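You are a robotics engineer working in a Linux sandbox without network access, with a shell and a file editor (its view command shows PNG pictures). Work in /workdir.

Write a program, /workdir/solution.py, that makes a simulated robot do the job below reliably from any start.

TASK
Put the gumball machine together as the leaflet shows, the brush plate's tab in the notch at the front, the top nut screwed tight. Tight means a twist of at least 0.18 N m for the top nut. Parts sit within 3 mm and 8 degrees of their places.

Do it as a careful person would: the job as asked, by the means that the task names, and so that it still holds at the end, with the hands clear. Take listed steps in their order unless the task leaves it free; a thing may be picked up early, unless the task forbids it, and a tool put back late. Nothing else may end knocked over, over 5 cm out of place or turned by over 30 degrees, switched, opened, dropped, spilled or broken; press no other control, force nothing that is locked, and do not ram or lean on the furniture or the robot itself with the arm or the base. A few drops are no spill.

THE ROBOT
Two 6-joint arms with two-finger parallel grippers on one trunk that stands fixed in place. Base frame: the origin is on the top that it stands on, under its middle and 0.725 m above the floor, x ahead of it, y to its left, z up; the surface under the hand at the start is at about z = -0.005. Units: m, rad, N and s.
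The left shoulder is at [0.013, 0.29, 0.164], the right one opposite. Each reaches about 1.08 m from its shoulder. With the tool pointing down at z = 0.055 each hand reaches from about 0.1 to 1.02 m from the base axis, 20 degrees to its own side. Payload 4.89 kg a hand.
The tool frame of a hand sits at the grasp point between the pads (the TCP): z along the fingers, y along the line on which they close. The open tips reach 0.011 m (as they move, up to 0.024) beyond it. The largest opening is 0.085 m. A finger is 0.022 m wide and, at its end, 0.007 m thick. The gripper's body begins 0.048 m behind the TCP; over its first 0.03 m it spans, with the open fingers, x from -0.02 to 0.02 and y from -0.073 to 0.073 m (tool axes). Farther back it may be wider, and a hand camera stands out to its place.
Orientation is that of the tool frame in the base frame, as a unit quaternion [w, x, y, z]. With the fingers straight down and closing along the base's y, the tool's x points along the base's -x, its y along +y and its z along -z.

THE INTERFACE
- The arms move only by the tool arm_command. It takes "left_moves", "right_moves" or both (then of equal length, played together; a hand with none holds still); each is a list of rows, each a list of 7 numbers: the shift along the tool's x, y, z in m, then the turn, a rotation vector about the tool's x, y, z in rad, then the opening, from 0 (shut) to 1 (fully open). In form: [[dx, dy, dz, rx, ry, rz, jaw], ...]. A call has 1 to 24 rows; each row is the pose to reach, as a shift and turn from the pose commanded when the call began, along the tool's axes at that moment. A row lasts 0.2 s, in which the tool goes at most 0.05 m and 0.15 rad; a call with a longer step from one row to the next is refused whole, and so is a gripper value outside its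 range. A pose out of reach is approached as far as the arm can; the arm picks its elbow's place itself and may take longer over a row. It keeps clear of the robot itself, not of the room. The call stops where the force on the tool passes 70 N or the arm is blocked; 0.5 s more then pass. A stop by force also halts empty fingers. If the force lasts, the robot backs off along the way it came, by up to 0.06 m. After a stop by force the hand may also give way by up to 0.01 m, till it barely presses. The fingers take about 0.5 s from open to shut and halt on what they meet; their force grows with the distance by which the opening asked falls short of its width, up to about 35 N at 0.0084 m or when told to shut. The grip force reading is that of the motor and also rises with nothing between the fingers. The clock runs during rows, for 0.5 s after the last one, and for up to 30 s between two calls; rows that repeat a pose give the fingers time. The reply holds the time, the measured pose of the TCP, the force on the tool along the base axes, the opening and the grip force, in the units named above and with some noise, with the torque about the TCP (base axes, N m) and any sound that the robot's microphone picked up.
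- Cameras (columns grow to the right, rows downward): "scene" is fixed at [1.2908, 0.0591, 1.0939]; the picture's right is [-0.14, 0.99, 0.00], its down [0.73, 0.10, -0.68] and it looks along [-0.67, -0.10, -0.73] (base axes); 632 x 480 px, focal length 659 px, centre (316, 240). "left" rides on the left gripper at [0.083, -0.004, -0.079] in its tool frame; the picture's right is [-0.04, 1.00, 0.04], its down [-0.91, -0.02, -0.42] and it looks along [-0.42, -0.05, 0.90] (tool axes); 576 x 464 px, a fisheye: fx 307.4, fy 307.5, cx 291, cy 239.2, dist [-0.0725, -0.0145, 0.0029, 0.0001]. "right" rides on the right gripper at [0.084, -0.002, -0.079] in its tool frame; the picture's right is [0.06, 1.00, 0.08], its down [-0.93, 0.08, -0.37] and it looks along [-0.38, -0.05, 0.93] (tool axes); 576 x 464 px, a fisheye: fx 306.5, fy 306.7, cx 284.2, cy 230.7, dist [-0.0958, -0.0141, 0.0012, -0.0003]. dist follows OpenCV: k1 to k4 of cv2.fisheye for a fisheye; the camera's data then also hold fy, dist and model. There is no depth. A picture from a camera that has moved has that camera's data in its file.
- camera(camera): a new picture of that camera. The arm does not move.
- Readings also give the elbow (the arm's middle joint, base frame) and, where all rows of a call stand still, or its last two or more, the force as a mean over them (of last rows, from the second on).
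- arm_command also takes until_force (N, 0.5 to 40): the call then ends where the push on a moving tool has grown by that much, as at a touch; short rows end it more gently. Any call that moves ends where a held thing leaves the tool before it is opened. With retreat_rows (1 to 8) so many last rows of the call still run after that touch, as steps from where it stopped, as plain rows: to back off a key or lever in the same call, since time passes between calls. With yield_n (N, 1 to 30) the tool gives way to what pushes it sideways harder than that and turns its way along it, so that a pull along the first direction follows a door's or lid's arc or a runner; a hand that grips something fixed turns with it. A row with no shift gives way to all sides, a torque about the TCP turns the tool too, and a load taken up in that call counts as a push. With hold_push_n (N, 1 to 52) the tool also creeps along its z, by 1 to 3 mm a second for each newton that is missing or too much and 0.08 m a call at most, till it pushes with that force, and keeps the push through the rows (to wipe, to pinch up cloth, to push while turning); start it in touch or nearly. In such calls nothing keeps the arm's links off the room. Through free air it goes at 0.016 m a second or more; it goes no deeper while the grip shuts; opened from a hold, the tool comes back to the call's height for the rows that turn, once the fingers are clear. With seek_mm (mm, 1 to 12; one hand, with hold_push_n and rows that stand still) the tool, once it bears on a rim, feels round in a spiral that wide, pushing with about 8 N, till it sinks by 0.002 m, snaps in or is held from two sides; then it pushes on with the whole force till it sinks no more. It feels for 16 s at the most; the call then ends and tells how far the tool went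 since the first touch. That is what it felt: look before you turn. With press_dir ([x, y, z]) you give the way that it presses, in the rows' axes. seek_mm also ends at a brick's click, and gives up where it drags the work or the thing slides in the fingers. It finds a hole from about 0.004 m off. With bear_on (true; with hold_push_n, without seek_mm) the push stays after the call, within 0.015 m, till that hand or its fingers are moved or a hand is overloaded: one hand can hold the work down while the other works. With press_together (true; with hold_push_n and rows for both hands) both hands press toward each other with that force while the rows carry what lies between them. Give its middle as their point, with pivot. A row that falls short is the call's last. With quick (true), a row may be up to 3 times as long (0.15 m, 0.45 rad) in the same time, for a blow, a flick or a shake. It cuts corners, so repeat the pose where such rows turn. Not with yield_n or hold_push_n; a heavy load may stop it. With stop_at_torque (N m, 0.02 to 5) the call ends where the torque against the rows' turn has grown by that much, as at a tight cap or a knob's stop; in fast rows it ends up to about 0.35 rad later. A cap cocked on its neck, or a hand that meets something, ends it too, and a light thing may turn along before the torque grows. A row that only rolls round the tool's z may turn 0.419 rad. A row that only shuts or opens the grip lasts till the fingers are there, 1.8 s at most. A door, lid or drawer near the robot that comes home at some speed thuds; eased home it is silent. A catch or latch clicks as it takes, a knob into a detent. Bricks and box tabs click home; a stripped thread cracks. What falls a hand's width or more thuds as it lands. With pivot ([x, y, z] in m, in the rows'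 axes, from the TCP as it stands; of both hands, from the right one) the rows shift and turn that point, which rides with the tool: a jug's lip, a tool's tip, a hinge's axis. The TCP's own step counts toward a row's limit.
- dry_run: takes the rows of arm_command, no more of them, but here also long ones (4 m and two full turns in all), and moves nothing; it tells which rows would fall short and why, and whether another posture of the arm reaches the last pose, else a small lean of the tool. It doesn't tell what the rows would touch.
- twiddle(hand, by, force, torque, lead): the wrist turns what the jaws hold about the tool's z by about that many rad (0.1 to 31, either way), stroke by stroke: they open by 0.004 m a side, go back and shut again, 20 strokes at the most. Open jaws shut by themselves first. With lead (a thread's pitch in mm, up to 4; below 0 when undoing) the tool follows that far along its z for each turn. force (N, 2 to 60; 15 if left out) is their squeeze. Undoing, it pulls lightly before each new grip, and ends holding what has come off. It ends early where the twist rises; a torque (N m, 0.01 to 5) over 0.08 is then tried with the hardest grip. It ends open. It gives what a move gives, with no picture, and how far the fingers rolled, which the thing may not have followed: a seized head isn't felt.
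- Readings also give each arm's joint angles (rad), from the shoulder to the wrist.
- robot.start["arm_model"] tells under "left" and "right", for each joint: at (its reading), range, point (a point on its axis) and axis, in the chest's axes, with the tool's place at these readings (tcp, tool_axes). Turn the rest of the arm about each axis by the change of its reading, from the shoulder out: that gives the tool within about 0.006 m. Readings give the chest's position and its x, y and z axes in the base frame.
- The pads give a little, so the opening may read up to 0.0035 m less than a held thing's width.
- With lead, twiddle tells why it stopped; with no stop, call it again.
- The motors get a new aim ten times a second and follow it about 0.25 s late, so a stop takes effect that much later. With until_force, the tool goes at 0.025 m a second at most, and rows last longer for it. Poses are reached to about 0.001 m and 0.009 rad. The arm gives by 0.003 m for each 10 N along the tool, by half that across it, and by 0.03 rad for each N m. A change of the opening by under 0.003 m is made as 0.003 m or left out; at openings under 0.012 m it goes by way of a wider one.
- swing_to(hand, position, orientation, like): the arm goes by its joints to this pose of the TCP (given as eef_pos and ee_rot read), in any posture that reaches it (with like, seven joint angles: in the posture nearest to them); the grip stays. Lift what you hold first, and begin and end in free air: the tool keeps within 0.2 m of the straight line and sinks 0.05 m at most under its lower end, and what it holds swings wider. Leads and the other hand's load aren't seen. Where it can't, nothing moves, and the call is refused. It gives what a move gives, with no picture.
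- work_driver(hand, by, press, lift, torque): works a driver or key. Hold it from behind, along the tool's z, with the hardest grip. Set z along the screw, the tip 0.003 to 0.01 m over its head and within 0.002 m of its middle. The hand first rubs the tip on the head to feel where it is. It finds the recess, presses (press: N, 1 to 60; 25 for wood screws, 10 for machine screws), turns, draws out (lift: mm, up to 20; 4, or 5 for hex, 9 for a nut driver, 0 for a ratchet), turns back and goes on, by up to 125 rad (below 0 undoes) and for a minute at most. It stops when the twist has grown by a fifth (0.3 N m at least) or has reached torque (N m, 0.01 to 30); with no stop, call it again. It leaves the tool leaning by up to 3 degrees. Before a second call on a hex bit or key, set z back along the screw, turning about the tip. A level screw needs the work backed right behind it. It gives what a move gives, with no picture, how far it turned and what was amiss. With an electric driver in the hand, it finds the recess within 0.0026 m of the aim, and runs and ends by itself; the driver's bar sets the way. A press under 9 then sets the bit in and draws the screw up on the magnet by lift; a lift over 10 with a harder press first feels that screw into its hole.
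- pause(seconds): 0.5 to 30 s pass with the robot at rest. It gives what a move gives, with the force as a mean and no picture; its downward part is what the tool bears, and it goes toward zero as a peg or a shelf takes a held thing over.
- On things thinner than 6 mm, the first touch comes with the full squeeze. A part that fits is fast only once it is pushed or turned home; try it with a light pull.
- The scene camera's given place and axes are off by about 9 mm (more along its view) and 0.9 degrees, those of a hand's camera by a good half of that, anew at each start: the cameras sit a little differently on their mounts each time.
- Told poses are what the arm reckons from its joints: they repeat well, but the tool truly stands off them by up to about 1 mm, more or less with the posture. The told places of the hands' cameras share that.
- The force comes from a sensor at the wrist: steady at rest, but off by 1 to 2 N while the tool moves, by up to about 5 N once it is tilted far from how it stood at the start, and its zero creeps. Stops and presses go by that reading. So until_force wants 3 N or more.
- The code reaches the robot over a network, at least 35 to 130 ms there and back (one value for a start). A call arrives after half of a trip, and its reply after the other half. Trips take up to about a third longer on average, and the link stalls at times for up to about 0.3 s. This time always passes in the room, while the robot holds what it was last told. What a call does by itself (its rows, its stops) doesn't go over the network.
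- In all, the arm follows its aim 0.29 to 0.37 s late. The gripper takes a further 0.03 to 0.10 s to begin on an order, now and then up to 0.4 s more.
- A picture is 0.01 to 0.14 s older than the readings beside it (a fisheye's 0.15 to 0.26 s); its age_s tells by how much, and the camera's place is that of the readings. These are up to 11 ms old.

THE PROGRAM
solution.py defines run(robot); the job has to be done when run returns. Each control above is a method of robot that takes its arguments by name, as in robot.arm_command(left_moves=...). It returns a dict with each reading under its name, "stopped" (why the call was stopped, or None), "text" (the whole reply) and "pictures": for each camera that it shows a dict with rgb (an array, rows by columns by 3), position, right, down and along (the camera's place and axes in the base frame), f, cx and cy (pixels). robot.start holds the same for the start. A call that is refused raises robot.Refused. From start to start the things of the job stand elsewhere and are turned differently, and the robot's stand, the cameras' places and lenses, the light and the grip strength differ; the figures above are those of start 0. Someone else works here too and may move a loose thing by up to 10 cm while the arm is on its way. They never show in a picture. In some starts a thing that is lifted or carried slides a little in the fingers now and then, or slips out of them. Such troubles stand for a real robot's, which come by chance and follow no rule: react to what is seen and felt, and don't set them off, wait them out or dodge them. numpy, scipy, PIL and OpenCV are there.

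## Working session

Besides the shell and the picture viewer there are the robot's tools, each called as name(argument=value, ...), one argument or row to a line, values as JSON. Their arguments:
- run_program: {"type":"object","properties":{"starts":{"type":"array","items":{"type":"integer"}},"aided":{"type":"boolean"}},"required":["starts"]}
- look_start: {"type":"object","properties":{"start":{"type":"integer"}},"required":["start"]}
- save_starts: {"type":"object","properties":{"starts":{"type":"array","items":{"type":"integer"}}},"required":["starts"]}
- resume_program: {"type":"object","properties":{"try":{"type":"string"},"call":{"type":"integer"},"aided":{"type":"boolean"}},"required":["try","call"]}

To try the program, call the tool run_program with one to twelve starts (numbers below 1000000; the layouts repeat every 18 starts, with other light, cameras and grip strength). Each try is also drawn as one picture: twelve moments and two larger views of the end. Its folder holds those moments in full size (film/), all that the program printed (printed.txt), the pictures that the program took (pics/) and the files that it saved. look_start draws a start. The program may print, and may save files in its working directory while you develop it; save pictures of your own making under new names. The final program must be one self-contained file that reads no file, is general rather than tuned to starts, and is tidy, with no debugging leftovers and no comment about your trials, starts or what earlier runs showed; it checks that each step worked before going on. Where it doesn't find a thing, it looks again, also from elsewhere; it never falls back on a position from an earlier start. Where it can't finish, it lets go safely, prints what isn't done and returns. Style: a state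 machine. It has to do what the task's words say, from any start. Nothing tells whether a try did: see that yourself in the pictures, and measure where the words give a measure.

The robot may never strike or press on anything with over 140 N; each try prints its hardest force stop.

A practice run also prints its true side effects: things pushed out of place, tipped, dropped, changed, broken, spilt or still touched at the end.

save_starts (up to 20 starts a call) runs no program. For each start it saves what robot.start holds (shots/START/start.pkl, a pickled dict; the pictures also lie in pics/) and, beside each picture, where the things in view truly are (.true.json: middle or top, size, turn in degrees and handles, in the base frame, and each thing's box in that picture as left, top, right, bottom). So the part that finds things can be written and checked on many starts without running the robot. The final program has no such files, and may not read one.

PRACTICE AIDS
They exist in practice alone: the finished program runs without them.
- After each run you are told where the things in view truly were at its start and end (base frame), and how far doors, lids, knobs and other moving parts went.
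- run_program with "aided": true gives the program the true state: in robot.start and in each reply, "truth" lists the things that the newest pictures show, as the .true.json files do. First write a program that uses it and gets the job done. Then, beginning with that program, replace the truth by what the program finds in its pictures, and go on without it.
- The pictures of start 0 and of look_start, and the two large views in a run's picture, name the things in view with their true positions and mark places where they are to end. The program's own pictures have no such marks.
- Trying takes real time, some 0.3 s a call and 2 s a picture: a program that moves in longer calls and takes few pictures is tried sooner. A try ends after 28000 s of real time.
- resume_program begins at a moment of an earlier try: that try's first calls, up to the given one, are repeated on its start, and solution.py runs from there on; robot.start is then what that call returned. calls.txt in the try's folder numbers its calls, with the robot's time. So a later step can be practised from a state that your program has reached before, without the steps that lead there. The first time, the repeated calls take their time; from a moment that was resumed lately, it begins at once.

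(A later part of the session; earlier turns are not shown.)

```bash
cd /workdir && cat src/g_bench.py src/h_grips.py
```

```text
# ---------------------------------------------------------------------------------------------
# The bench: what stands where, and how the arms get about
# ---------------------------------------------------------------------------------------------

PARTS = (WHEEL, PLATE, SLEEVE, GASKET, GLOBE, LID, NUT)
HIGH_WRIST, HOVER, LOW = 0.66, 0.1, 0.04
WORK_RADIUS, TALLEST = 0.53, 0.28       # farther from the base, things so tall may stand unseen
ARMS_APART = 0.01                       # the robot lets its arms come no closer


class Bench:
    """things holds the base and the parts on the table; built lists those on the machine.

    Parts that were handled may have fallen over.
    """

    def __init__(self, robot):
        self.link = Link(robot)
        self.hands = [Hand(self.link, side) for side in ("left", "right")]
        self.scale, self.table = 1.06, -0.005
        self.things, self.handled, self.built, self.leaflets, self.overview = {}, set(), [], [], []

    def other(self, hand):
        return self.hands[hand is self.hands[0]]

    def view(self, hand, picture, close=False):
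        """With close, the view is of what is at the fingers: the arms can only be behind that."""
        balls = np.concatenate([hand.balls()[:2 + len(ARM_BALLS)], self.other(hand).balls(), MAST_BALLS])
        fingers = [apply(hand.pose(), corners) for corners in finger_solids(hand.read("width"))]
        return View(picture, hand.lens, balls[:0 if close else None], fingers)

    def look(self, hand, close=False):
        return self.view(hand, self.link.call("camera", camera=hand.side)["pictures"][hand.side], close)

    # Moving

    def space(self, hand, close_to=(), other=True):
        """The room for a hand that is to come close to some parts; without other, that arm can make way."""
        posts = [(*thing.post(), part in close_to or thing.part in close_to)
                 for part, thing in self.things.items() if part is not BASE]
        if BASE in self.things:
            base = self.things[BASE]
            posts += [(*base.position[:2], radius * self.scale * MM, base.point(height)[2], BASE in close_to)
                      for radius, height in [(80, 70), (48, 98), (8, 232)] + [(67, 200)] * (GASKET in self.built)]
        balls = self.other(hand).balls()[:None if other else 3]
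        balls[3:, 3] += ARMS_APART
        return Space(hand.arm, hand.stance()[SWING], hand.shape(), hand.load_shape(), self.table, posts,
                     [leaflet.planes() for leaflet in self.leaflets], balls)

    def travel(self, hand, stance, close_to=()):
        path = self.space(hand, close_to).path(hand.stance(), stance)
        if path is None:
            raise Trouble(f"no free way for the {hand.side} arm")
        hand.follow(path)

    def carry(self, hand, goal, keep_off):
        """Take the load to a tool pose: low over the table where there is room, and up only that far from it."""
        ends = hand.stance(), hand.arm.stance_of(goal)
        first, last = (np.array([*apply(hand.arm.pose(end), hand.load.position), end[SWING] + end[TURN], end[LEAN]])
                       for end in ends)
        keep_off = min(keep_off, length((first - last)[:2]))
        passable = self.space(hand, other=False).checker(*ends, 0.012)
        for height, aside, share, lean in itertools.product(
                (LOW, 0.07, 0.11, 0.16), (0, 0.6, -0.6, 1.2, -1.2), (1, 0.5, 0), (90 * DEG, 49 * DEG)):
            beside = (last[:3] + keep_off * heading(azimuth(first - last) + aside))[:2]
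            level, yaw, lean = self.table + height, first[3] + share * (last - first)[3], min(lean, last[4])
            route = np.array([first, (*first[:2], level, first[3], lean), (*beside, level, yaw, lean),
                              (*beside, last[2], yaw, lean), last])
            route = route[[True, *(np.abs(np.diff(route[:-1], axis=0)).max(1) > 0.02), True]]
            stances = hand.stances_for(np.concatenate([np.linspace(*leg, 30) for leg in itertools.pairwise(route)]))
            if passable(stances):
                self.make_way(hand, stances[::-15][::-1])
                if self.space(hand).checker(*ends, 0.012)(stances):
                    return hand.follow(route, hand.stances_for)
        self.make_way(hand, ends[1:])
        self.travel(hand, ends[1])

    def make_way(self, hand, stances):
        """Put the other arm where it leaves this hand room for these stances and the ways between them."""
        idle = self.other(hand)
        route = np.concatenate([np.linspace(*leg, 6) for leg in itertools.pairwise([hand.stance(), *stances])])
        centres, radii = hand.arm.balls(route, hand.shape())
        parked = np.array([idle.stance()] + [(swing, reach, HIGH_WRIST, idle.stance()[TURN], 0)
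                                             for swing in np.arange(-2.6, 2.61, 0.13) for reach in (0.2, 0.4)])
        idle_centres, idle_radii = idle.arm.balls(parked, idle.shape())
        room = np.min(ball_gaps(idle_centres, centres.reshape(-1, 3), np.tile(radii, len(route))) - idle_radii, 1)
        space = self.space(idle)
        turning = np.linspace(parked * [0, 1, 1, 1, 1] + parked[0] * [1, 0, 0, 0, 0], parked, 12)[2:]
        free = self.space(idle, other=False).clearance(turning).min(0) > 0.02
        worth = np.minimum(room, 0.12) - 0.03 * np.abs(parked[:, SWING] - parked[0, SWING]) - 1.0 * ~free
        for best in np.argsort(-worth)[:3]:
            if worth[best] < min(room[0], 0.12) + 0.005:
                return
            path = space.path(parked[0], parked[best])
            if path:
                return idle.follow(path)

    def room_to_unknown(self, hand, stances):
        """How far the hand keeps from whatever stands outside of the work area."""
        centres, radii = hand.arm.balls(stances, hand.shape())
        room = centres[..., 2] - self.table - TALLEST
        if BASE in self.things:
            room = np.maximum(room, WORK_RADIUS - length((centres - self.things[BASE].position)[..., :2]))
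        return (room - radii)[:, len(ARM_BALLS):].min(1)

    def look_at(self, point, distance, taken=()):
        """A view of a point from above, from as far as can be from the views that were taken."""
        yaws, leans, farther = map(np.ravel, np.meshgrid(all_round(24), np.array([0, 25, 45]) * DEG, (0, 0.09, 0.22)))
        axes, options = tool_axes(yaws, leans), []
        for hand in self.hands:
            eyes = point - (distance + farther[:, None]) * (axes @ hand.mount[:3, 2])
            stances = hand.arm.stance(eyes - axes @ hand.mount[:3, 3], yaws, leans)
            room = np.minimum(self.space(hand, other=False).clearance(stances), self.room_to_unknown(hand, stances))
            worth = 4 * np.minimum(room, 0.04) - 0.06 * length((stances - hand.stance()) * STANCE_METRES)
            worth += np.min([length(eyes - view.eye) for view in taken] or [0], 0) - 3.5 * farther
            options += [(worth[at], hand, stances[at]) for at in np.flatnonzero(room > 0.012)]
        for _, hand, stance in sorted(options, key=lambda option: -option[0])[:12:3]:
            with contextlib.suppress(Trouble):
                self.make_way(hand, [stance])
                self.travel(hand, stance)
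                return self.look(hand)
        raise Trouble("no place to look from")

    # Finding

    def look_round(self):
        """Raise both hands over all that may stand on the table, look about, and calibrate the cameras."""
        views = {hand: [self.view(hand, self.link.robot.start["pictures"][hand.side])] for hand in self.hands}
        for hand in self.hands:
            start, high = hand.stance(), hand.stance()
            high[HEIGHT] = HIGH_WRIST
            upward = np.linspace(start, high, 12)
            high[REACH] = np.clip(start[REACH], 0.3, 0.58) if start[REACH] > 0 else -0.22
            hand.follow([start, *upward[hand.arm.joints(upward)[1] > 0][-1:], high])
        for hand, own in views.items():
            stance = hand.stance()
            sense = 1 if stance[TURN] > 0 else -1
            for turn, lean in ((2.2, 40), (1.1, -5), (0, 45), (-1.1, -5), (-2.2, 40)):
                stance[[TURN, LEAN]] = sense * turn, lean * DEG
                with contextlib.suppress(Trouble):
                    self.travel(hand, stance)
                    own.append(self.look(hand))
            self.draw_in(hand)
            calibrate_aim(own)
            calibrate_place(own, hand.mount, hand.read("width"))
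            for view in own:
                view.clear = view.unblocked()
            calibrate_colour(own)
        return sum(views.values(), [])

    def draw_in(self, hand):
        """Bring the hand upright and near its shoulder; an arm that reaches backward comes round to the front."""
        stance = hand.stance()
        backward = stance[REACH] < 0
        stance[[REACH, HEIGHT, LEAN]] = (-0.2, 0.74, 0) if backward else (0.35, HIGH_WRIST, 0)
        self.travel(hand, stance)
        if backward:
            stance[REACH] = 0.2
            hand.swing_to(stance)

    def may_lie(self, part, place):
        """A part of this machine lies near its base (other nuts lie farther off); only a ring lies round a part."""
        apart = {other: length((thing.position - place)[:2]) for other, thing in self.things.items()
                 if other is not part and (part is not GASKET or other is BASE)}
        return (apart.get(BASE, 0) < {NUT: 0.48, GLOBE: 1.2}.get(part, 0.65)
                and all(distance > other.radius * MM * (0.85 if other in (BASE, PLATE) else 1)
                        for other, distance in apart.items()))

    def on_machine(self, point):
        return length((point - self.things[BASE].position)[:2]) < 0.06

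    def find(self, part, views, loose=False, where=lambda place: True):
        """Search the views for a part on the table; whether it was found."""
        def allowed(place):
            return where(place) and self.may_lie(part, place)

        found = [search(views, looks, self.scale, self.table, allowed, loose)
                 for looks in [part] + (FALLEN.get(part, []) if part in self.handled else [])]
        if any(found):
            self.things[part] = max(filter(None, found), key=lambda thing: merit(thing, nearest_views(views, thing)))
        return any(found)

    def hunt(self, parts, views, middle, **limits):
        """Find these parts, looking from ever more places round the middle where they don't show."""
        spots = [middle + reach * out for reach, count in ((0, 1), (0.2, 5), (0.4, 9))
                 for out in heading(all_round(count))]

        def known(spot):
            points = spot + 0.07 * heading(all_round(12))
            return sum(np.mean(sample(view.clear * (view.paper < 0.5), view.pixels(points), cv2.INTER_NEAREST))
                       / length(view.eye - spot) ** 2 for view in views)

        missing = [part for part in parts if not self.find(part, views, **limits)]
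        while missing and spots:
            spots.sort(key=lambda spot: known(spot) + 15 * length(spot - middle))
            with contextlib.suppress(Trouble):
                views.append(self.look_at(spots.pop(0), 0.36 if {BASE, GLOBE}.isdisjoint(missing) else 0.46))
                missing = [part for part in missing if not self.find(part, views, **limits)]
        if missing:
            raise Trouble("not found: " + ", ".join(part.name for part in missing))

    def track_down(self, part, views, middle):
        """Find a part that has moved, and make sure of it in two new views."""
        tried = []
        while len(tried) < 7:
            self.hunt([part], views, middle, where=lambda place: all(length(place[:2] - old) > 0.02 for old in tried))
            found, close = self.things[part].middle, []
            tried.append(found[:2])
            while len(close) < 4:
                close.append(self.look_at(found, 0.2 + 1.5 * part.radius * MM, taken=close))
                if close[1:] and self.find(part, close[-2:], where=lambda place: length((place - found)[:2]) < 0.06):
                    return
            views = views + close
        raise Trouble(f"the {part.name} does not show clearly")

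    def look_twice(self, point, distance):
        first = self.look_at(point, distance)
        return [first, self.look_at(point, distance, taken=[first])]

    def survey(self):
        views = self.look_round()
        self.leaflets = find_leaflets(views, np.array([hand.balls()[1, :3] for hand in self.hands]))
        plain = [self.things[part] for part in (BASE, WHEEL, LID, GASKET) if self.find(part, views, loose=True)]
        if plain:
            self.scale, self.table = np.median([(thing.scale, thing.position[2]) for thing in plain], 0)
        self.find(GLOBE, views)
        self.hunt([BASE], views, np.array([0.45, 0, self.table]))
        self.overview = views + self.measure_base(views)
        self.leaflets = [replace(leaflet, table=self.table) for leaflet in self.leaflets]
        self.hunt([GLOBE, WHEEL, LID, GASKET, SLEEVE, PLATE, NUT], self.overview, self.things[BASE].position)

    def free_spots(self, part, held=None):
        """Places where the table is bare, those with much room and near the part first."""
        base, here = self.things[BASE].position, np.append((held or self.things[part]).middle[:2], self.table)
        spots = np.concatenate([centre + reach * heading(all_round(1 + int(100 * reach)))
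                                for centre, reaches in ((base, (0.19, 0.24, 0.29, 0.35)), (here, (0, 0.06, 0.12)))
                                for reach in reaches])
        room = np.min([length(spots - thing.position) - other.radius * self.scale * MM
                       for other, thing in self.things.items() if other is not part], 0) - part.radius * MM
        worth = np.minimum(room, 0.1) - 0.25 * length(spots - here)
        patch = np.concatenate([(part.radius + 35) * MM * share * heading(all_round(10)) for share in (0.2, 0.6, 1)])
        return (spots[at] for at in np.argsort(-worth) if room[at] > 0.04 and all(
            share_of(self.overview, point[None], lambda view: view.table) > 0.6 for point in spots[at] + patch))

    def measure_base(self, far_views=()):
        """Take the base's place and front from close by, the first time its size and height too; the views for it."""
        views, freedom = [], on_the_level(BASE) if self.overview else on_the_level(BASE, 0.001, 0.005)
        while len(views) < 6:
            views.append(self.look_at(self.things[BASE].point(70), 0.34, taken=views))
            base = self.things[BASE].fitted(views, freedom, 0.006)
            if base.judged(views[-1:]).agreement < 0.4:
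                views = views[-1:]
                self.hunt([BASE], views, base.position)
                far_views = []
                continue
            sides = [replace(base, pose=base.pose @ upright((0, 0, 0), turn)) for turn in all_round(4)]
            chrome = [np.mean([0.5] + [1 - red for view in [*views, *far_views] for red in face_colours(side, view)])
< truncated lines 260-285 >
...   width: float        # of what the pads close on
    aside: float        # of the grip from the part's axis: rings are taken by their wall
    low: float          # height of the pads' lower corner on the part
    entry: float = 0    # height on the machine at which the part's foot meets its guide
    stop: float = 0     # height down to which the hand can bring it
    seat: float = 0     # height at which it ends
    push: float = 4     # N, with which it is slid down its guide
    slack: float = 0    # so far above its stop it is safe in its guide, and may be let go
    depth: float = 0    # how far the pads may pass its axis (of a ring, its wall) when it lies on its side
    spare: float = 16   # by so much the fingers open wider than width
    slant: float = 0    # degrees by which its upper face is turned over before it is let go


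FROM_ABOVE = (0, -11)
TABLE_HOLDS = ((15, -8), FROM_ABOVE, (27, -5), (36, -2), (48, 0))
RIGHTING_LEANS = (45, -45, 52, -38, 58, -32)
BACK_OFF = 0.06         # m, by which the fingers draw out from under a part that leans on them
ROD_TOP, OVER_ROD, COLLAR_RADIUS, COLLAR_TOP, OVER_COLLAR = 227, 252, 45.1, 93.5, 107
STEPS = [
    Step(WHEEL, ((56, 6), (50, 0)), 14, 0, 12.3, ROD_TOP, 70.3, 70.3, push=7, slack=12),
    Step(PLATE, ((56, 5), (50, 0)), 24, 0, 5.5, ROD_TOP, 82, 82, slack=5),
    Step(SLEEVE, ((31, -3), (45, 6)), 14.3, 0, 54, ROD_TOP, 98, 98, push=7, slack=14, depth=6.5),
    Step(GASKET, ((56, 2), (42, 0), (34, -2)), 8.2, 50.3, 2, COLLAR_TOP, 91, 70.5),
    Step(GLOBE, ((42, -1), FROM_ABOVE), 4, 48.3, 104, COLLAR_TOP, 77.7, 77.7, slack=11, depth=15.5),
    Step(LID, ((50, 4), (35, -1), FROM_ABOVE), 23.8, 0, 20, ROD_TOP, 186, 186, push=7, slack=5),
    Step(NUT, (FROM_ABOVE,), 24, 0, 4, ROD_TOP, 222, 216.7, depth=10.5)]

# Parts that lie upside down or hang askew are pinched by a wall; low counts from their upper face, and
# with aside below zero the wall is that at their back.
PINCHES = {
    UPTURNED_WHEEL: Step(WHEEL, ((-47, 0),), 5.6, 38.5, -5, spare=7, slant=113),
    UPTURNED_PLATE: Step(PLATE, ((-47, 0),), 6.3, -10.3, -7, spare=8, slant=113),
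    UPTURNED_LID: Step(LID, ((-47, 0),), 3.4, 43.2, -6, spare=10, slant=115),
    HANGING_GASKET: Step(GASKET, (FROM_ABOVE, (25, -5), (-25, -5), (45, 0), (-45, 0)), 8.2, 50.3, -6)}


@dataclass
class Grip:
    """A way to carry a step's part.

    side tells on which side of a ring's axis the hand is; tip is how far the part leans where it is picked up.
    """
    hand: Hand
    step: Step
    hold: tuple
    side: int
    pick_yaw: float = 0.0
    place_yaw: float = 0.0
    tip: float = 0.0
    room: float = 0.0

    @property
    def lean(self):
        return self.hold[0] * DEG

    @property
    def way_out(self):
        return unit(0.7 * UP - tool_axes(self.pick_yaw, self.tip)[:, 2]) if self.step.aside else UP

    def stance(self, foot, yaw, scale, tip=0.0):
        """The stances that hold the part with its foot there; foot, yaw and tip broadcast."""
        sense, step = -1 if self.lean < 0 else 1, self.step
        corner = (-sense * PAD_HALF_WIDTH, -self.side * step.aside * scale * MM, pad_tip(step.width * scale * MM))
        place = foot + tool_axes(yaw, tip) @ (sense * self.hold[1] * MM, 0, -step.low * scale * MM)
        return self.hand.arm.stance(place - tool_axes(yaw, self.lean + tip) @ corner, yaw, self.lean + tip)

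    def clearance(self, bench, close_to, stances, trim=0.0):
        """The least room along the first axis of the stances; the gripper's balls are ample, and may be trimmed."""
        space = bench.space(self.hand, close_to, other=False)
        space.in_tool = self.hand.shape(self.step.width * MM + 0.014)
        space.in_tool[4:, 3] -= trim
        return space.clearance(stances).min(0)


def room_at(bench, grip, foot, yaws):
    """For each yaw, the least clearance of a grip at a place of the part's foot and over it; and those stances."""
    close_to, above = [grip.step.part], foot + HOVER * UP
    if bench.on_machine(foot):
        close_to, above = close_to + [BASE], bench.things[BASE].point(OVER_ROD + 15)
    stances = grip.stance(np.array([foot, above])[:, None], yaws, bench.scale)
    return grip.clearance(bench, close_to, stances), stances


def awkwardness(part, yaws):
    """What speaks against a grip from these sides of a part.

    A part on its side is best taken across its axis. Between its hub's twelve flats the brush plate rolls in
    the fingers, and in line with the hand its straight edges are hidden.
    """
    if part.tip % 180:
        skew = np.abs(np.sin(yaws))
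        return np.where(skew * part.height < 41, 2 * skew, np.inf)
    return (part is PLATE) * (np.abs(np.sin(6 * yaws)) + 0.9 * (np.abs(np.cos(yaws) + 0.1) > 0.85))


def best_grip(bench, step, source, spot=None, failed=()):
    """The best grip with which one hand takes the part from a pose to its seat, or to a spot on the table."""
    target = shifted(bench.things[BASE].pose, step.stop * bench.scale * MM * UP) if spot is None else spot
    holds = step.holds if spot is None or bench.on_machine(source[:3, 3]) else TABLE_HOLDS
    yaws, turns = yaw_of(source) + all_round(48), all_round(48)
    if step.part.period:
        turns = yaw_of(target) - yaw_of(source) + np.arange(0, 360, step.part.period) * DEG
    best, best_worth = None, -np.inf
    for hand, hold, side in itertools.product(bench.hands, holds, (1, -1) if step.aside else (0,)):
        grip = Grip(hand, step, hold, side)
        pick_room, picks = room_at(bench, grip, source[:3, 3], yaws)
        place_room, places = room_at(bench, grip, target[:3, 3], yaws + turns[0])
        ends = (np.arange(48)[:, None] + np.rint((turns - turns[0]) / (yaws[1] - yaws[0])).astype(int)) % 48
        room = np.minimum(pick_room[:, None], place_room[ends])
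        pick_turn, place_turn = picks[0, :, TURN, None], places[0, ends, TURN]
        worth = (np.minimum(room, 0.035) + 4 * np.minimum(room, 0.01) + 0.1 * np.minimum(place_room[ends], 0.06)
                 - (0.012 if spot is None else 0.001) * holds.index(hold)
                 - 0.001 * (3 * np.abs(pick_turn - place_turn) + 0.5 * pick_turn ** 2 + place_turn ** 2)
                 - 0.025 * awkwardness(step.part, all_round(48)[:, None])
                 - 0.03 * np.maximum(1 - hand.arm.joints(places[1])[0][ends, 2], 0) - 1.0 * (room < 0.001)
                 - 0.015 * sum(np.exp(-4 * wrap(yaws[:, None] - old.pick_yaw) ** 2)
                               + np.exp(-4 * wrap(yaws[:, None] + turns - old.place_yaw) ** 2)
                               for old in failed if old.hand is hand))
        pick, turn = np.unravel_index(np.argmax(worth), worth.shape)
        if room[pick, turn] >= 0.001 and worth[pick, turn] > best_worth:
            best = replace(grip, pick_yaw=yaws[pick], place_yaw=yaws[pick] + turns[turn], room=room[pick, turn])
            best_worth = worth[pick, turn]
    return best


def plan_carry(bench, step, failed):
    """A grip unlike those that failed, and the spot where the part is first set down for a better grip (or None)."""
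    source = bench.things[step.part].pose
    direct = None if bench.on_machine(source[:3, 3]) else best_grip(bench, step, source, failed=failed)
    plans = [(direct.room + 0.003 - 0.003 * len(failed), direct, None)] if direct else []
    if not direct or plans[0][0] < 0.01:
        in_place = best_grip(bench, step, source, source)
        turns = {0: [0], 120: [0, 40, -40], 360: [0, 70, -70, 140, -140]}[step.part.period] if in_place else []
        for place, turn in itertools.product(itertools.islice(bench.free_spots(step.part), 24), turns):
            spot = upright(place, yaw_of(source) + turn * DEG)
            second = best_grip(bench, step, spot)
            better = second and second.room > (0.01 if direct else 0.001)
            first = better and best_grip(bench, step, source, spot, failed)
            if first:
                plans.append((min(first.room, second.room - 0.006), first, spot))
                if plans[-1][0] > min(0.01, in_place.room - 0.002):
                    break
    if not plans:
        raise Trouble(f"no hand can take the {step.part.name} to the machine")
    return max(plans, key=lambda plan: plan[0])[1:]


def righting_grip(bench, step, thing, spots, failed=()):
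    """The best grip on a part that has fallen over, with the spot on which it can stand that part up; or None.

    Either neck of the globe may come up. A nut that stands on its head is turned onto any side first.
    """
    half, plans = step.part.middle_height * bench.scale * MM, []
    tops = {LYING_GLOBE: np.outer((1, -1), thing.pose[:3, 2]),
            UPTURNED_NUT: heading(all_round(12))}.get(thing.part, [thing.pose[:3, 2]])
    for hand, lean, side in itertools.product(bench.hands, RIGHTING_LEANS, (1, -1) if step.aside else (0,)):
        grip = Grip(hand, step, (lean, step.depth - 2 * PAD_HALF_WIDTH / MM * np.cos(lean * DEG)), side)
        places = grip.stance(spots[:, None], all_round(24), bench.scale)
        place_room = grip.clearance(bench, [step.part], [places, raised(places, HOVER)])
        for top in tops:
            yaw, tip = azimuth(-np.sign(lean) * top), -np.sign(lean) * np.arccos(top[2])
            grip = replace(grip, pick_yaw=yaw, tip=tip)
            ways = np.array([0 * UP, LOW * UP, HOVER * grip.way_out])
            picks = grip.stance(thing.middle - half * top + ways, yaw, bench.scale, tip)
            room = np.minimum(grip.clearance(bench, [step.part], picks), place_room)
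            worth = (np.minimum(room, 0.025) + 4 * np.minimum(room, 0.005) + 0.2 * np.minimum(place_room, 0.04)
                     - 0.0005 * np.arange(len(spots))[:, None] - 0.001 * RIGHTING_LEANS.index(lean)
                     - 0.001 * (abs(picks[0, TURN]) + 4 * np.abs(places[..., TURN] - picks[0, TURN])) - 1.0 * (room < 0)
                     - sum(0.015 + 0.004 * ((old.hold, old.side) == (grip.hold, side))
                           for old in failed if old.hand is hand and old.tip))
            spot, turn = np.unravel_index(np.argmax(worth), worth.shape)
            if room[spot, turn] > 0 and -48 < lean + tip / DEG < 60:
                plans.append((worth[spot, turn], replace(grip, place_yaw=all_round(24)[turn], room=room[spot, turn]),
                              upright(spots[spot])))
    return max(plans, key=lambda plan: plan[0])[1:] if plans else None


def plan_righting(bench, step, failed):
    """A grip that stands a fallen part up, or first takes it as it lies to where there is room; and the spot."""
    thing = bench.things[step.part]
    source = upright((*thing.middle[:2], bench.table), azimuth(thing.pose[:3, 2]))
    spots = np.array([*itertools.islice(bench.free_spots(step.part), 24), source[:3, 3]])
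    plans = [righting_grip(bench, step, thing, spots, failed)]
    lift = replace(step, part=thing.part, low=1.5)
    if not step.aside and not (plans[0] and plans[0][0].room > 0.005) and best_grip(bench, lift, source, source):
        for place, turn in itertools.product(spots, (0, 60, -60, 120, -120, 180)):
            yaw = yaw_of(source) + turn * DEG
            second = righting_grip(bench, step, resting(thing.part, place, yaw, bench.scale), place[None])
            first = second and second[0].room > 0.008 and best_grip(bench, lift, source, upright(place, yaw), failed)
            if first:
                plans.append((first, upright(place, yaw)))
                break
    if not any(plans):
        raise Trouble(f"no hand can stand the {step.part.name} up")
    return max(filter(None, plans), key=lambda plan: plan[0].room)


def plan_pinch(bench, thing, failed):
    """A grip on the wall of a part that lies upside down or askew; the stances in which it takes and leaves it."""
    step, plans, mm = PINCHES[thing.part], [], bench.scale * MM
    normal = thing.pose[:3, 2] * np.sign(thing.pose[2, 2])
    face, slant = thing.middle + step.part.middle_height * mm * normal, step.slant * DEG
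    spots = np.array([*itertools.islice(bench.free_spots(step.part), 24)]).reshape(-1, 1, 3)
    spots += max(step.part.radius * np.sin(slant), 8) * mm * UP
    for hand, hold, side in itertools.product(bench.hands, step.holds, (1, -1)):
        grip = Grip(hand, step, hold, side)
        places, exits = (grip.stance(spots + back * heading(all_round(24)), all_round(24), bench.scale, slant)
                         for back in (0, BACK_OFF * np.sin(slant)))
        place_room = grip.clearance(bench, [step.part], [places, raised(places, HOVER), exits, raised(exits, 0.15)])
        for out in heading(all_round(360 // (step.part.period or 15))) @ thing.pose[:3, :3].T:
            yaw = azimuth(side * out) - np.pi / 2
            grip = replace(grip, pick_yaw=yaw, tip=np.arctan2(normal @ heading(yaw), normal[2]))
            foot = face + step.aside * mm * (out - heading(azimuth(out)))
            picks = grip.stance(foot + np.outer((0, 0.02, HOVER), grip.way_out), yaw, bench.scale, grip.tip)
            room = np.minimum(grip.clearance(bench, [step.part], picks, trim=0.008), place_room)
            worth = (np.minimum(room, 0.02) + 0.2 * np.minimum(place_room, 0.04) - 1.0 * (room < 0)
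                     - 0.0005 * np.arange(len(spots))[:, None] - 0.08 * out[2] ** 2
                     - 0.003 * np.abs(places[..., TURN] - picks[0, TURN])
                     - 0.01 * sum(np.exp(-4 * wrap(yaw - old.pick_yaw) ** 2) for old in failed if old.hand is hand))
            if np.any(room > 0) and -52 < picks[0, LEAN] / DEG < 60:
                plans.append((worth.max(), grip, picks, places.reshape(-1, 5)[np.argmax(worth)]))
    if not plans:
        raise Trouble(f"no hand can pinch the {step.part.name}")
    return max(plans, key=lambda plan: plan[0])[1:]


def plan_press(bench):
    """A hand, and the stances that take its shut fingers half way round the collar, just above it."""
    base, lean, way = bench.things[BASE], -14 * DEG, np.linspace(-1, 1, 24)
    sides, plans = all_round(24)[:, None] + way * np.pi / 2, []
    for hand, skew in itertools.product(bench.hands, np.array([0, 20, 40]) * DEG):
        yaws, gaps = sides - skew * way, 0.0025 + 0.007 * np.abs(np.sin(skew * way))[:, None]
        tips = base.point(OVER_COLLAR) - (COLLAR_RADIUS * bench.scale * MM + gaps) * heading(sides)
        arcs = hand.arm.stance(tips - tool_axes(yaws, lean) @ (-PAD_HALF_WIDTH, 0, PAD_TIP), yaws, lean)
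        space = bench.space(hand, [BASE], other=False)
        space.in_tool = hand.shape(0)
        room = space.clearance([raised(arcs, rise) for rise in (-0.033, 0.16)]).min((0, 2))
        plans += [(min(room[at], 0.025) - 0.01 * skew - 0.004 * length((arc[0] - hand.stance()) * STANCE_METRES),
                   hand, arc) for at in np.flatnonzero(room > 0) for arc in (arcs[at], arcs[at, ::-1])]
    if not plans:
        raise Trouble("no room to press the gasket")
    return max(plans, key=lambda plan: plan[0])[1:]
```

```bash
cd /workdir && cat dev/wrap.py dev/ed.py dev/pics.py dev/cl.sh
```

```text
# ---- development wrapper ----
import pickle,time,os,sys,glob,traceback
np.set_printoptions(precision=4,suppress=True,linewidth=200)
class Dv: calls=0;robot=None;pics=0;job=None;stop=None;resume=None;scene=()
def _ids(): return {**{'P'+k:v for k,v in globals().items() if isinstance(v,Part)},**{'S%d'%i:s for i,s in enumerate(STEPS)},**{'T'+s.name:s for s in State},**{'C'+k:v for k,v in globals().items() if isinstance(v,type) and v.__module__==Part.__module__},'robot':Dv.robot}
def dump(o,f):
    I={id(v):k for k,v in _ids().items() if v is not None}
    class P(pickle.Pickler):
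        def persistent_id(s,x): return I.get(id(x))
    with open(f,'wb') as h: P(h).dump(o)
def undump(f):
    I=_ids()
    class U(pickle.Unpickler):
        def persistent_load(s,k): return I[k]
    return U(open(f,'rb')).load()
Lens.__getstate__=lambda s:{**{k:v for k,v in vars(s).items() if k!='all_rays'},'_shape':s.all_rays.shape}
def _set(s,d): h,w,_=d.pop('_shape');vars(s).update(d);s.all_rays=s.rays(np.stack(np.meshgrid(np.arange(w),np.arange(h)),-1))
Lens.__setstate__=_set
View.__getstate__=lambda s:{k:v for k,v in vars(s).items() if k in('rgb','lens','told','balls','solids')}
def _setv(s,d): vars(s).update(d);s.smooth=cv2.GaussianBlur(s.rgb.astype(np.float32),(0,0),0.8);s.clear=s.unblocked()
View.__setstate__=_setv
def note(tag,*a):
    if a and isinstance(a[0],Thing):
        t,w=a[:2];R=a[2][:3,:3] if len(a)>2 else np.eye(3)
        print('   ',tag,t.part.name,'pic',Dv.pics-1,'agree %.2f seen %.2f'%(t.agreement,t.seen),'shift',((t.position-w.position)@R*1e3).round(2),'turn',(rotation_vector(t.pose[:3,:3]@w.pose[:3,:3].T)@R/DEG).round(2),'at',t.position)
    else: print('   ',tag,*a)
_call=Link.call
def call(s,control,**k):
    Dv.calls+=1;r=_call(s,control,**k)
    with open('replies.txt','a') as f: f.write(f'--- {Dv.calls} {control} { {a:b for a,b in k.items() if "moves" not in a} }\n{r.get("text")}\n')
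    for l in r.get('text','').split('\n'):
        if re_sound(l): print('    !',Dv.calls,l)
    return r
def re_sound(l): return any(w in l for w in('sound','heard','click','thud','crack','left the','slip'))
Link.call=call
_look=Bench.look
def look(s,hand,close=False):
    v=_look(s,hand,close);j=Dv.job
    dump(dict(view=v,side=hand.side,tool=hand.pose(),state=j.state.name,things=s.things,built=s.built,held=hand.load,grip=j.grip and {k:v for k,v in vars(j.grip).items() if k!='hand'},scale=s.scale,table=s.table,call=Dv.calls,readings={k:v for k,v in s.link.readings.items() if k not in('pictures','arm_model')}),'pic%03d.pkl'%Dv.pics);Dv.pics+=1
    return v
Bench.look=look
_act=Job.act
def act(s):
    n=len(s.bench.built)
    rd=s.bench.link.readings;s.bench.link.readings={k:v for k,v in rd.items() if k!='pictures'}
    ov,s.bench.overview=s.bench.overview,[]
    if ov and not os.path.exists('overview.pkl'): dump(ov,'overview.pkl')
    dump((s,Dv.calls,Dv.pics),'state%d.pkl'%Dv.calls) if not os.path.exists('state%d.pkl'%Dv.calls) else None
    s.bench.overview=ov
    print('[call %d t %.0f real %.0f] %d %s'%(Dv.calls,rd['time'],time.time()-Dv.t0,n,s.state.name),flush=True)
    if Dv.stop and (n,s.state.name)==Dv.stop and Dv.acted: return State.DONE
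    Dv.acted=True
    r=_act(s)
    if s.state is State.CHOOSE and s.grip: print('    grip',s.grip.hand.side,s.grip.hold,s.grip.side,'yaws %.0f %.0f room %.0f'%(s.grip.pick_yaw/DEG,s.grip.place_yaw/DEG,s.grip.room*1e3),'' if s.spot is None else s.spot[:2,3])
    return r
Job.act=act
def run(robot):
    Dv.robot=robot;Dv.t0=time.time();Dv.acted=False
    if Dv.resume:
        Dv.job,Dv.calls,Dv.pics=undump(glob.glob('/workdir/runs/%s*/state%d.pkl'%Dv.resume)[0]);Dv.job.bench.link.readings=robot.start;Dv.job.bench.overview=undump(glob.glob('/workdir/runs/%s*/overview.pkl'%Dv.resume[0])[0])
    else: Dv.job=Job(robot)
    try: (probe if 'probe' in globals() else Job.run)(Dv.job)
    except Exception: traceback.print_exc(file=sys.stdout)
def tru(j,*names):
    r=j.bench.link.call('camera',camera='scene')
    print('    TRUE',[(t['name'],t['centre'],t['foot_top_z'],t['yaw']) for t in r.get('truth',[]) if any(n in t['name'] for n in names)])

NM={'lid':'gumball machine lid','base':'gumball machine base'}
def vs_truth(t):
    T=[x for x in (getattr(Dv,'truth',None) or []) if x['name']==NM.get(t.part.name,t.part.name)]
    if not T: return ''
    c=apply(t.sized,np.array([{'brush plate':16.5,'base':6.3}.get(t.part.name,0),0,t.part.height/2])*MM)
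    return 'true-est %s tall %+.0f'%(((np.array(T[0]['centre'])-c)*1e3).round(0),np.diff(T[0]['foot_top_z'])[0]*1e3-t.part.height*t.scale)+(' yaw %.0f'%(wrap((360/t.part.period)*((T[0]['yaw']-90)*DEG-yaw_of(t.pose)))*t.part.period/360/DEG) if t.part.period else '')
_call2=Link.call
def call2(s,control,**k):
    r=_call2(s,control,**k)
    if control=='camera': Dv.truth=r.get('truth')
    if control=='twiddle': print('    twiddle',k['torque'],r['fingers rolled'],r['stopped'])
    return r
Link.call=call2
_fit=Thing.fitted
def fitted(s,*a,**k):
    r=_fit(s,*a,**k);who=sys._getframe(1).f_code.co_name
    if who in('approach','grasp','follow_machine','check_base','aim'): print('    fit %s pic %d agree %.2f seen %.2f shift'%(s.part.name,Dv.pics-1,r.agreement,r.seen),((r.position-s.position)*1e3).round(1),'yaw %.1f'%(wrap(yaw_of(r.pose)-yaw_of(s.pose))/DEG),vs_truth(r))
    if who=='free_fit': Dv.free=max(getattr(Dv,'free',0),r.agreement)
    return r
Thing.fitted=fitted
_ch=Job.check_hold
def check_hold(s):
    w=s.hand.load;Dv.free=0
    try: return _ch(s)
    finally:
        t=s.hand.load;p=s.step.low+5;d=(t.point(p)-w.point(p))*1e3;a=rotation_vector(t.pose[:3,:3]@w.pose[:3,:3].T)/DEG
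        print('    %s pic %d agree %.2f free %.2f slide'%('SLID' if length(d)>1.5 or length(a)>2 else 'hold',Dv.pics-1,t.agreement,Dv.free),d.round(1),'turn',a.round(1),vs_truth(s.hand.carried()))
Job.check_hold=check_hold
_feel=Hand.feel
def feel(s,shift,force):
    f=s.read('force');r=_feel(s,shift,force);j=Dv.job
    if j.state.name!='GRASP' or r: print('    feel',r,'h %.1f'%(j.height() if s.load else (apply(s.pose(),(-PAD_HALF_WIDTH,0,PAD_TIP))[2]-j.bench.table)/j.metres(1)),'df',(s.read('force')-f).round(1))
    return r
Hand.feel=feel

_follow=Hand.follow
def follow(s,path,*a):
    if s.load and sys._getframe(1).f_code.co_name!='look_past': print('    route',np.array(path)[:,:4].round(2).tolist() if a else 'planner')
    return _follow(s,path,*a)
Hand.follow=follow
_find=Bench.find
def find(s,part,views,*a,**k):
    r=_find(s,part,views,*a,**k)
    if Dv.job and Dv.job.state.name!='SURVEY': t=s.things.get(part);print('    find',part.name,'pic',Dv.pics-1,r and ('%.2f'%t.agreement,t.part.tip,t.middle,t.pose[:3,2],vs_truth(t)))
    return r
Bench.find=find
import builtins
def print(*a,**k):
    if Dv.robot is None: return builtins.print(*a,**k)
    with open('log.txt','a') as f:
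        builtins.print(*a,**k,file=f)
        e=sys.exc_info()[1]
        if e is not None and not isinstance(e,Trouble): traceback.print_exc(file=f)
_sits=Job.sits
def sits(s,t):
    r=_sits(s,t);w=s.seated(s.step);e=inverse(w.pose)@t.pose
    print('    sits',r,t.part.name,'pic %d agree %.2f seen %.1f off'%(Dv.pics-1,t.agreement,t.seen),((t.middle-w.middle)*1e3).round(1),'tilt %.1f yaw %.1f'%(tilt_of(e)/DEG,yaw_of(e)/DEG),vs_truth(w))
    return r
Job.sits=sits
def edit(f,*pairs):
    s=open('/workdir/src/'+f).read()
    for a,b in pairs:
        assert s.count(a)==1,(f,a,s.count(a))
        s=s.replace(a,b)
    open('/workdir/src/'+f,'w').write(s)
def between(f,a,b,new):
    s=open('/workdir/src/'+f).read();i=s.index(a);j=s.index(b,i) if b else len(s)
    open('/workdir/src/'+f,'w').write(s[:i]+new+s[j:])
exec(open('/workdir/dev/off.py').read())
exec(open('/workdir/dev/wrap.py').read())
def pic(run,i): return undump(glob.glob(f'/workdir/runs/{run}*/pic{i:03d}.pkl')[0])
def held(p): return replace(p['held'],pose=p['tool']@p['held'].pose)
def show(run,I,cols=3,scale=.8): mont([pic(run,i)['view'].rgb for i in I],cols,scale=scale)
if len(sys.argv)>2 and sys.argv[0].endswith('pics.py'):
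    if os.path.exists('/tmp/v.png'): os.remove('/tmp/v.png')
    show(sys.argv[1],[int(a) for a in sys.argv[2:]])
def state(run,c):
    j=undump(glob.glob(f'/workdir/runs/{run}*/state{c}.pkl')[0])[0]
    for f in glob.glob(f'/workdir/runs/{run}*/overview.pkl')[:bool(c)]: j.bench.overview=undump(f)
    return j
def sideview(p,h=(60,110),r=70,res=.2,g=5,c=None):
    v=p['view'];b=p['things'][BASE];s=p['scale'];c=b.position if c is None else c;a=azimuth(v.eye-c)
    return plane(dict(rgb=v.rgb),c,s*heading(a+np.pi/2),s*UP,(-r,r),h,res,.8,g,v.pixels)
def job_after_survey(run):
    j=state(run,0);b=j.bench;P=[];i=0
    while True:
        try: p=pic(run,i)
        except IndexError: return None
        if p['state']!='SURVEY': break
        P.append(p);i+=1
    f=glob.glob(f'/workdir/runs/{run}*')[0]+'/survey.pkl'
    if os.path.exists(f): L,b.leaflets=undump(f)
    else:
        L={}
        for h in b.hands:
            own=[q['view'] for q in P[:10] if q['side']==h.side];L[h.side]=own[0].lens
            for v in own: v.lens=own[0].lens
            calibrate_aim(own);calibrate_place(own,h.mount,h.read('width'));calibrate_colour(own)
        for q in P[10:]+[p]: L[q['side']]=q['view'].lens
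    for q in P: q['view'].lens=L[q['side']];q['view'].clear=q['view'].unblocked()
    b.overview=[q['view'] for q in P];b.things,b.scale,b.table=p['things'],p['scale'],p['table'];b.link.readings=P[-1]['readings'];b.handled=set()
    if not os.path.exists(f): b.leaflets=[replace(l,table=b.table) for l in find_leaflets(b.overview[:10],FEET)];dump((L,b.leaflets),f)
    return j
RUNS18=["042_start126",'037_start37','042_start128','037_start39','041_start58','042_start131','037_start42']+['041_start%d'%i for i in (79,80,81,82)]+['042_start137']+['041_start%d'%i for i in range(84,90)]
FEET=np.array([(.06,.42,.03),(.06,-.42,.03)])
#!/bin/bash
# condensed log: cl.sh RUN from to
sed -n "$2,$3p" /workdir/runs/$1*/log.txt | sed 's/  */ /g; s/ real [0-9]*//' | awk '/feel (True|False)/{s=s (($2=="True")?"":"~") $4 " "; next} {if(s)print "  h: " s; s=""; print}' | cut -c1-${4:-150}
```

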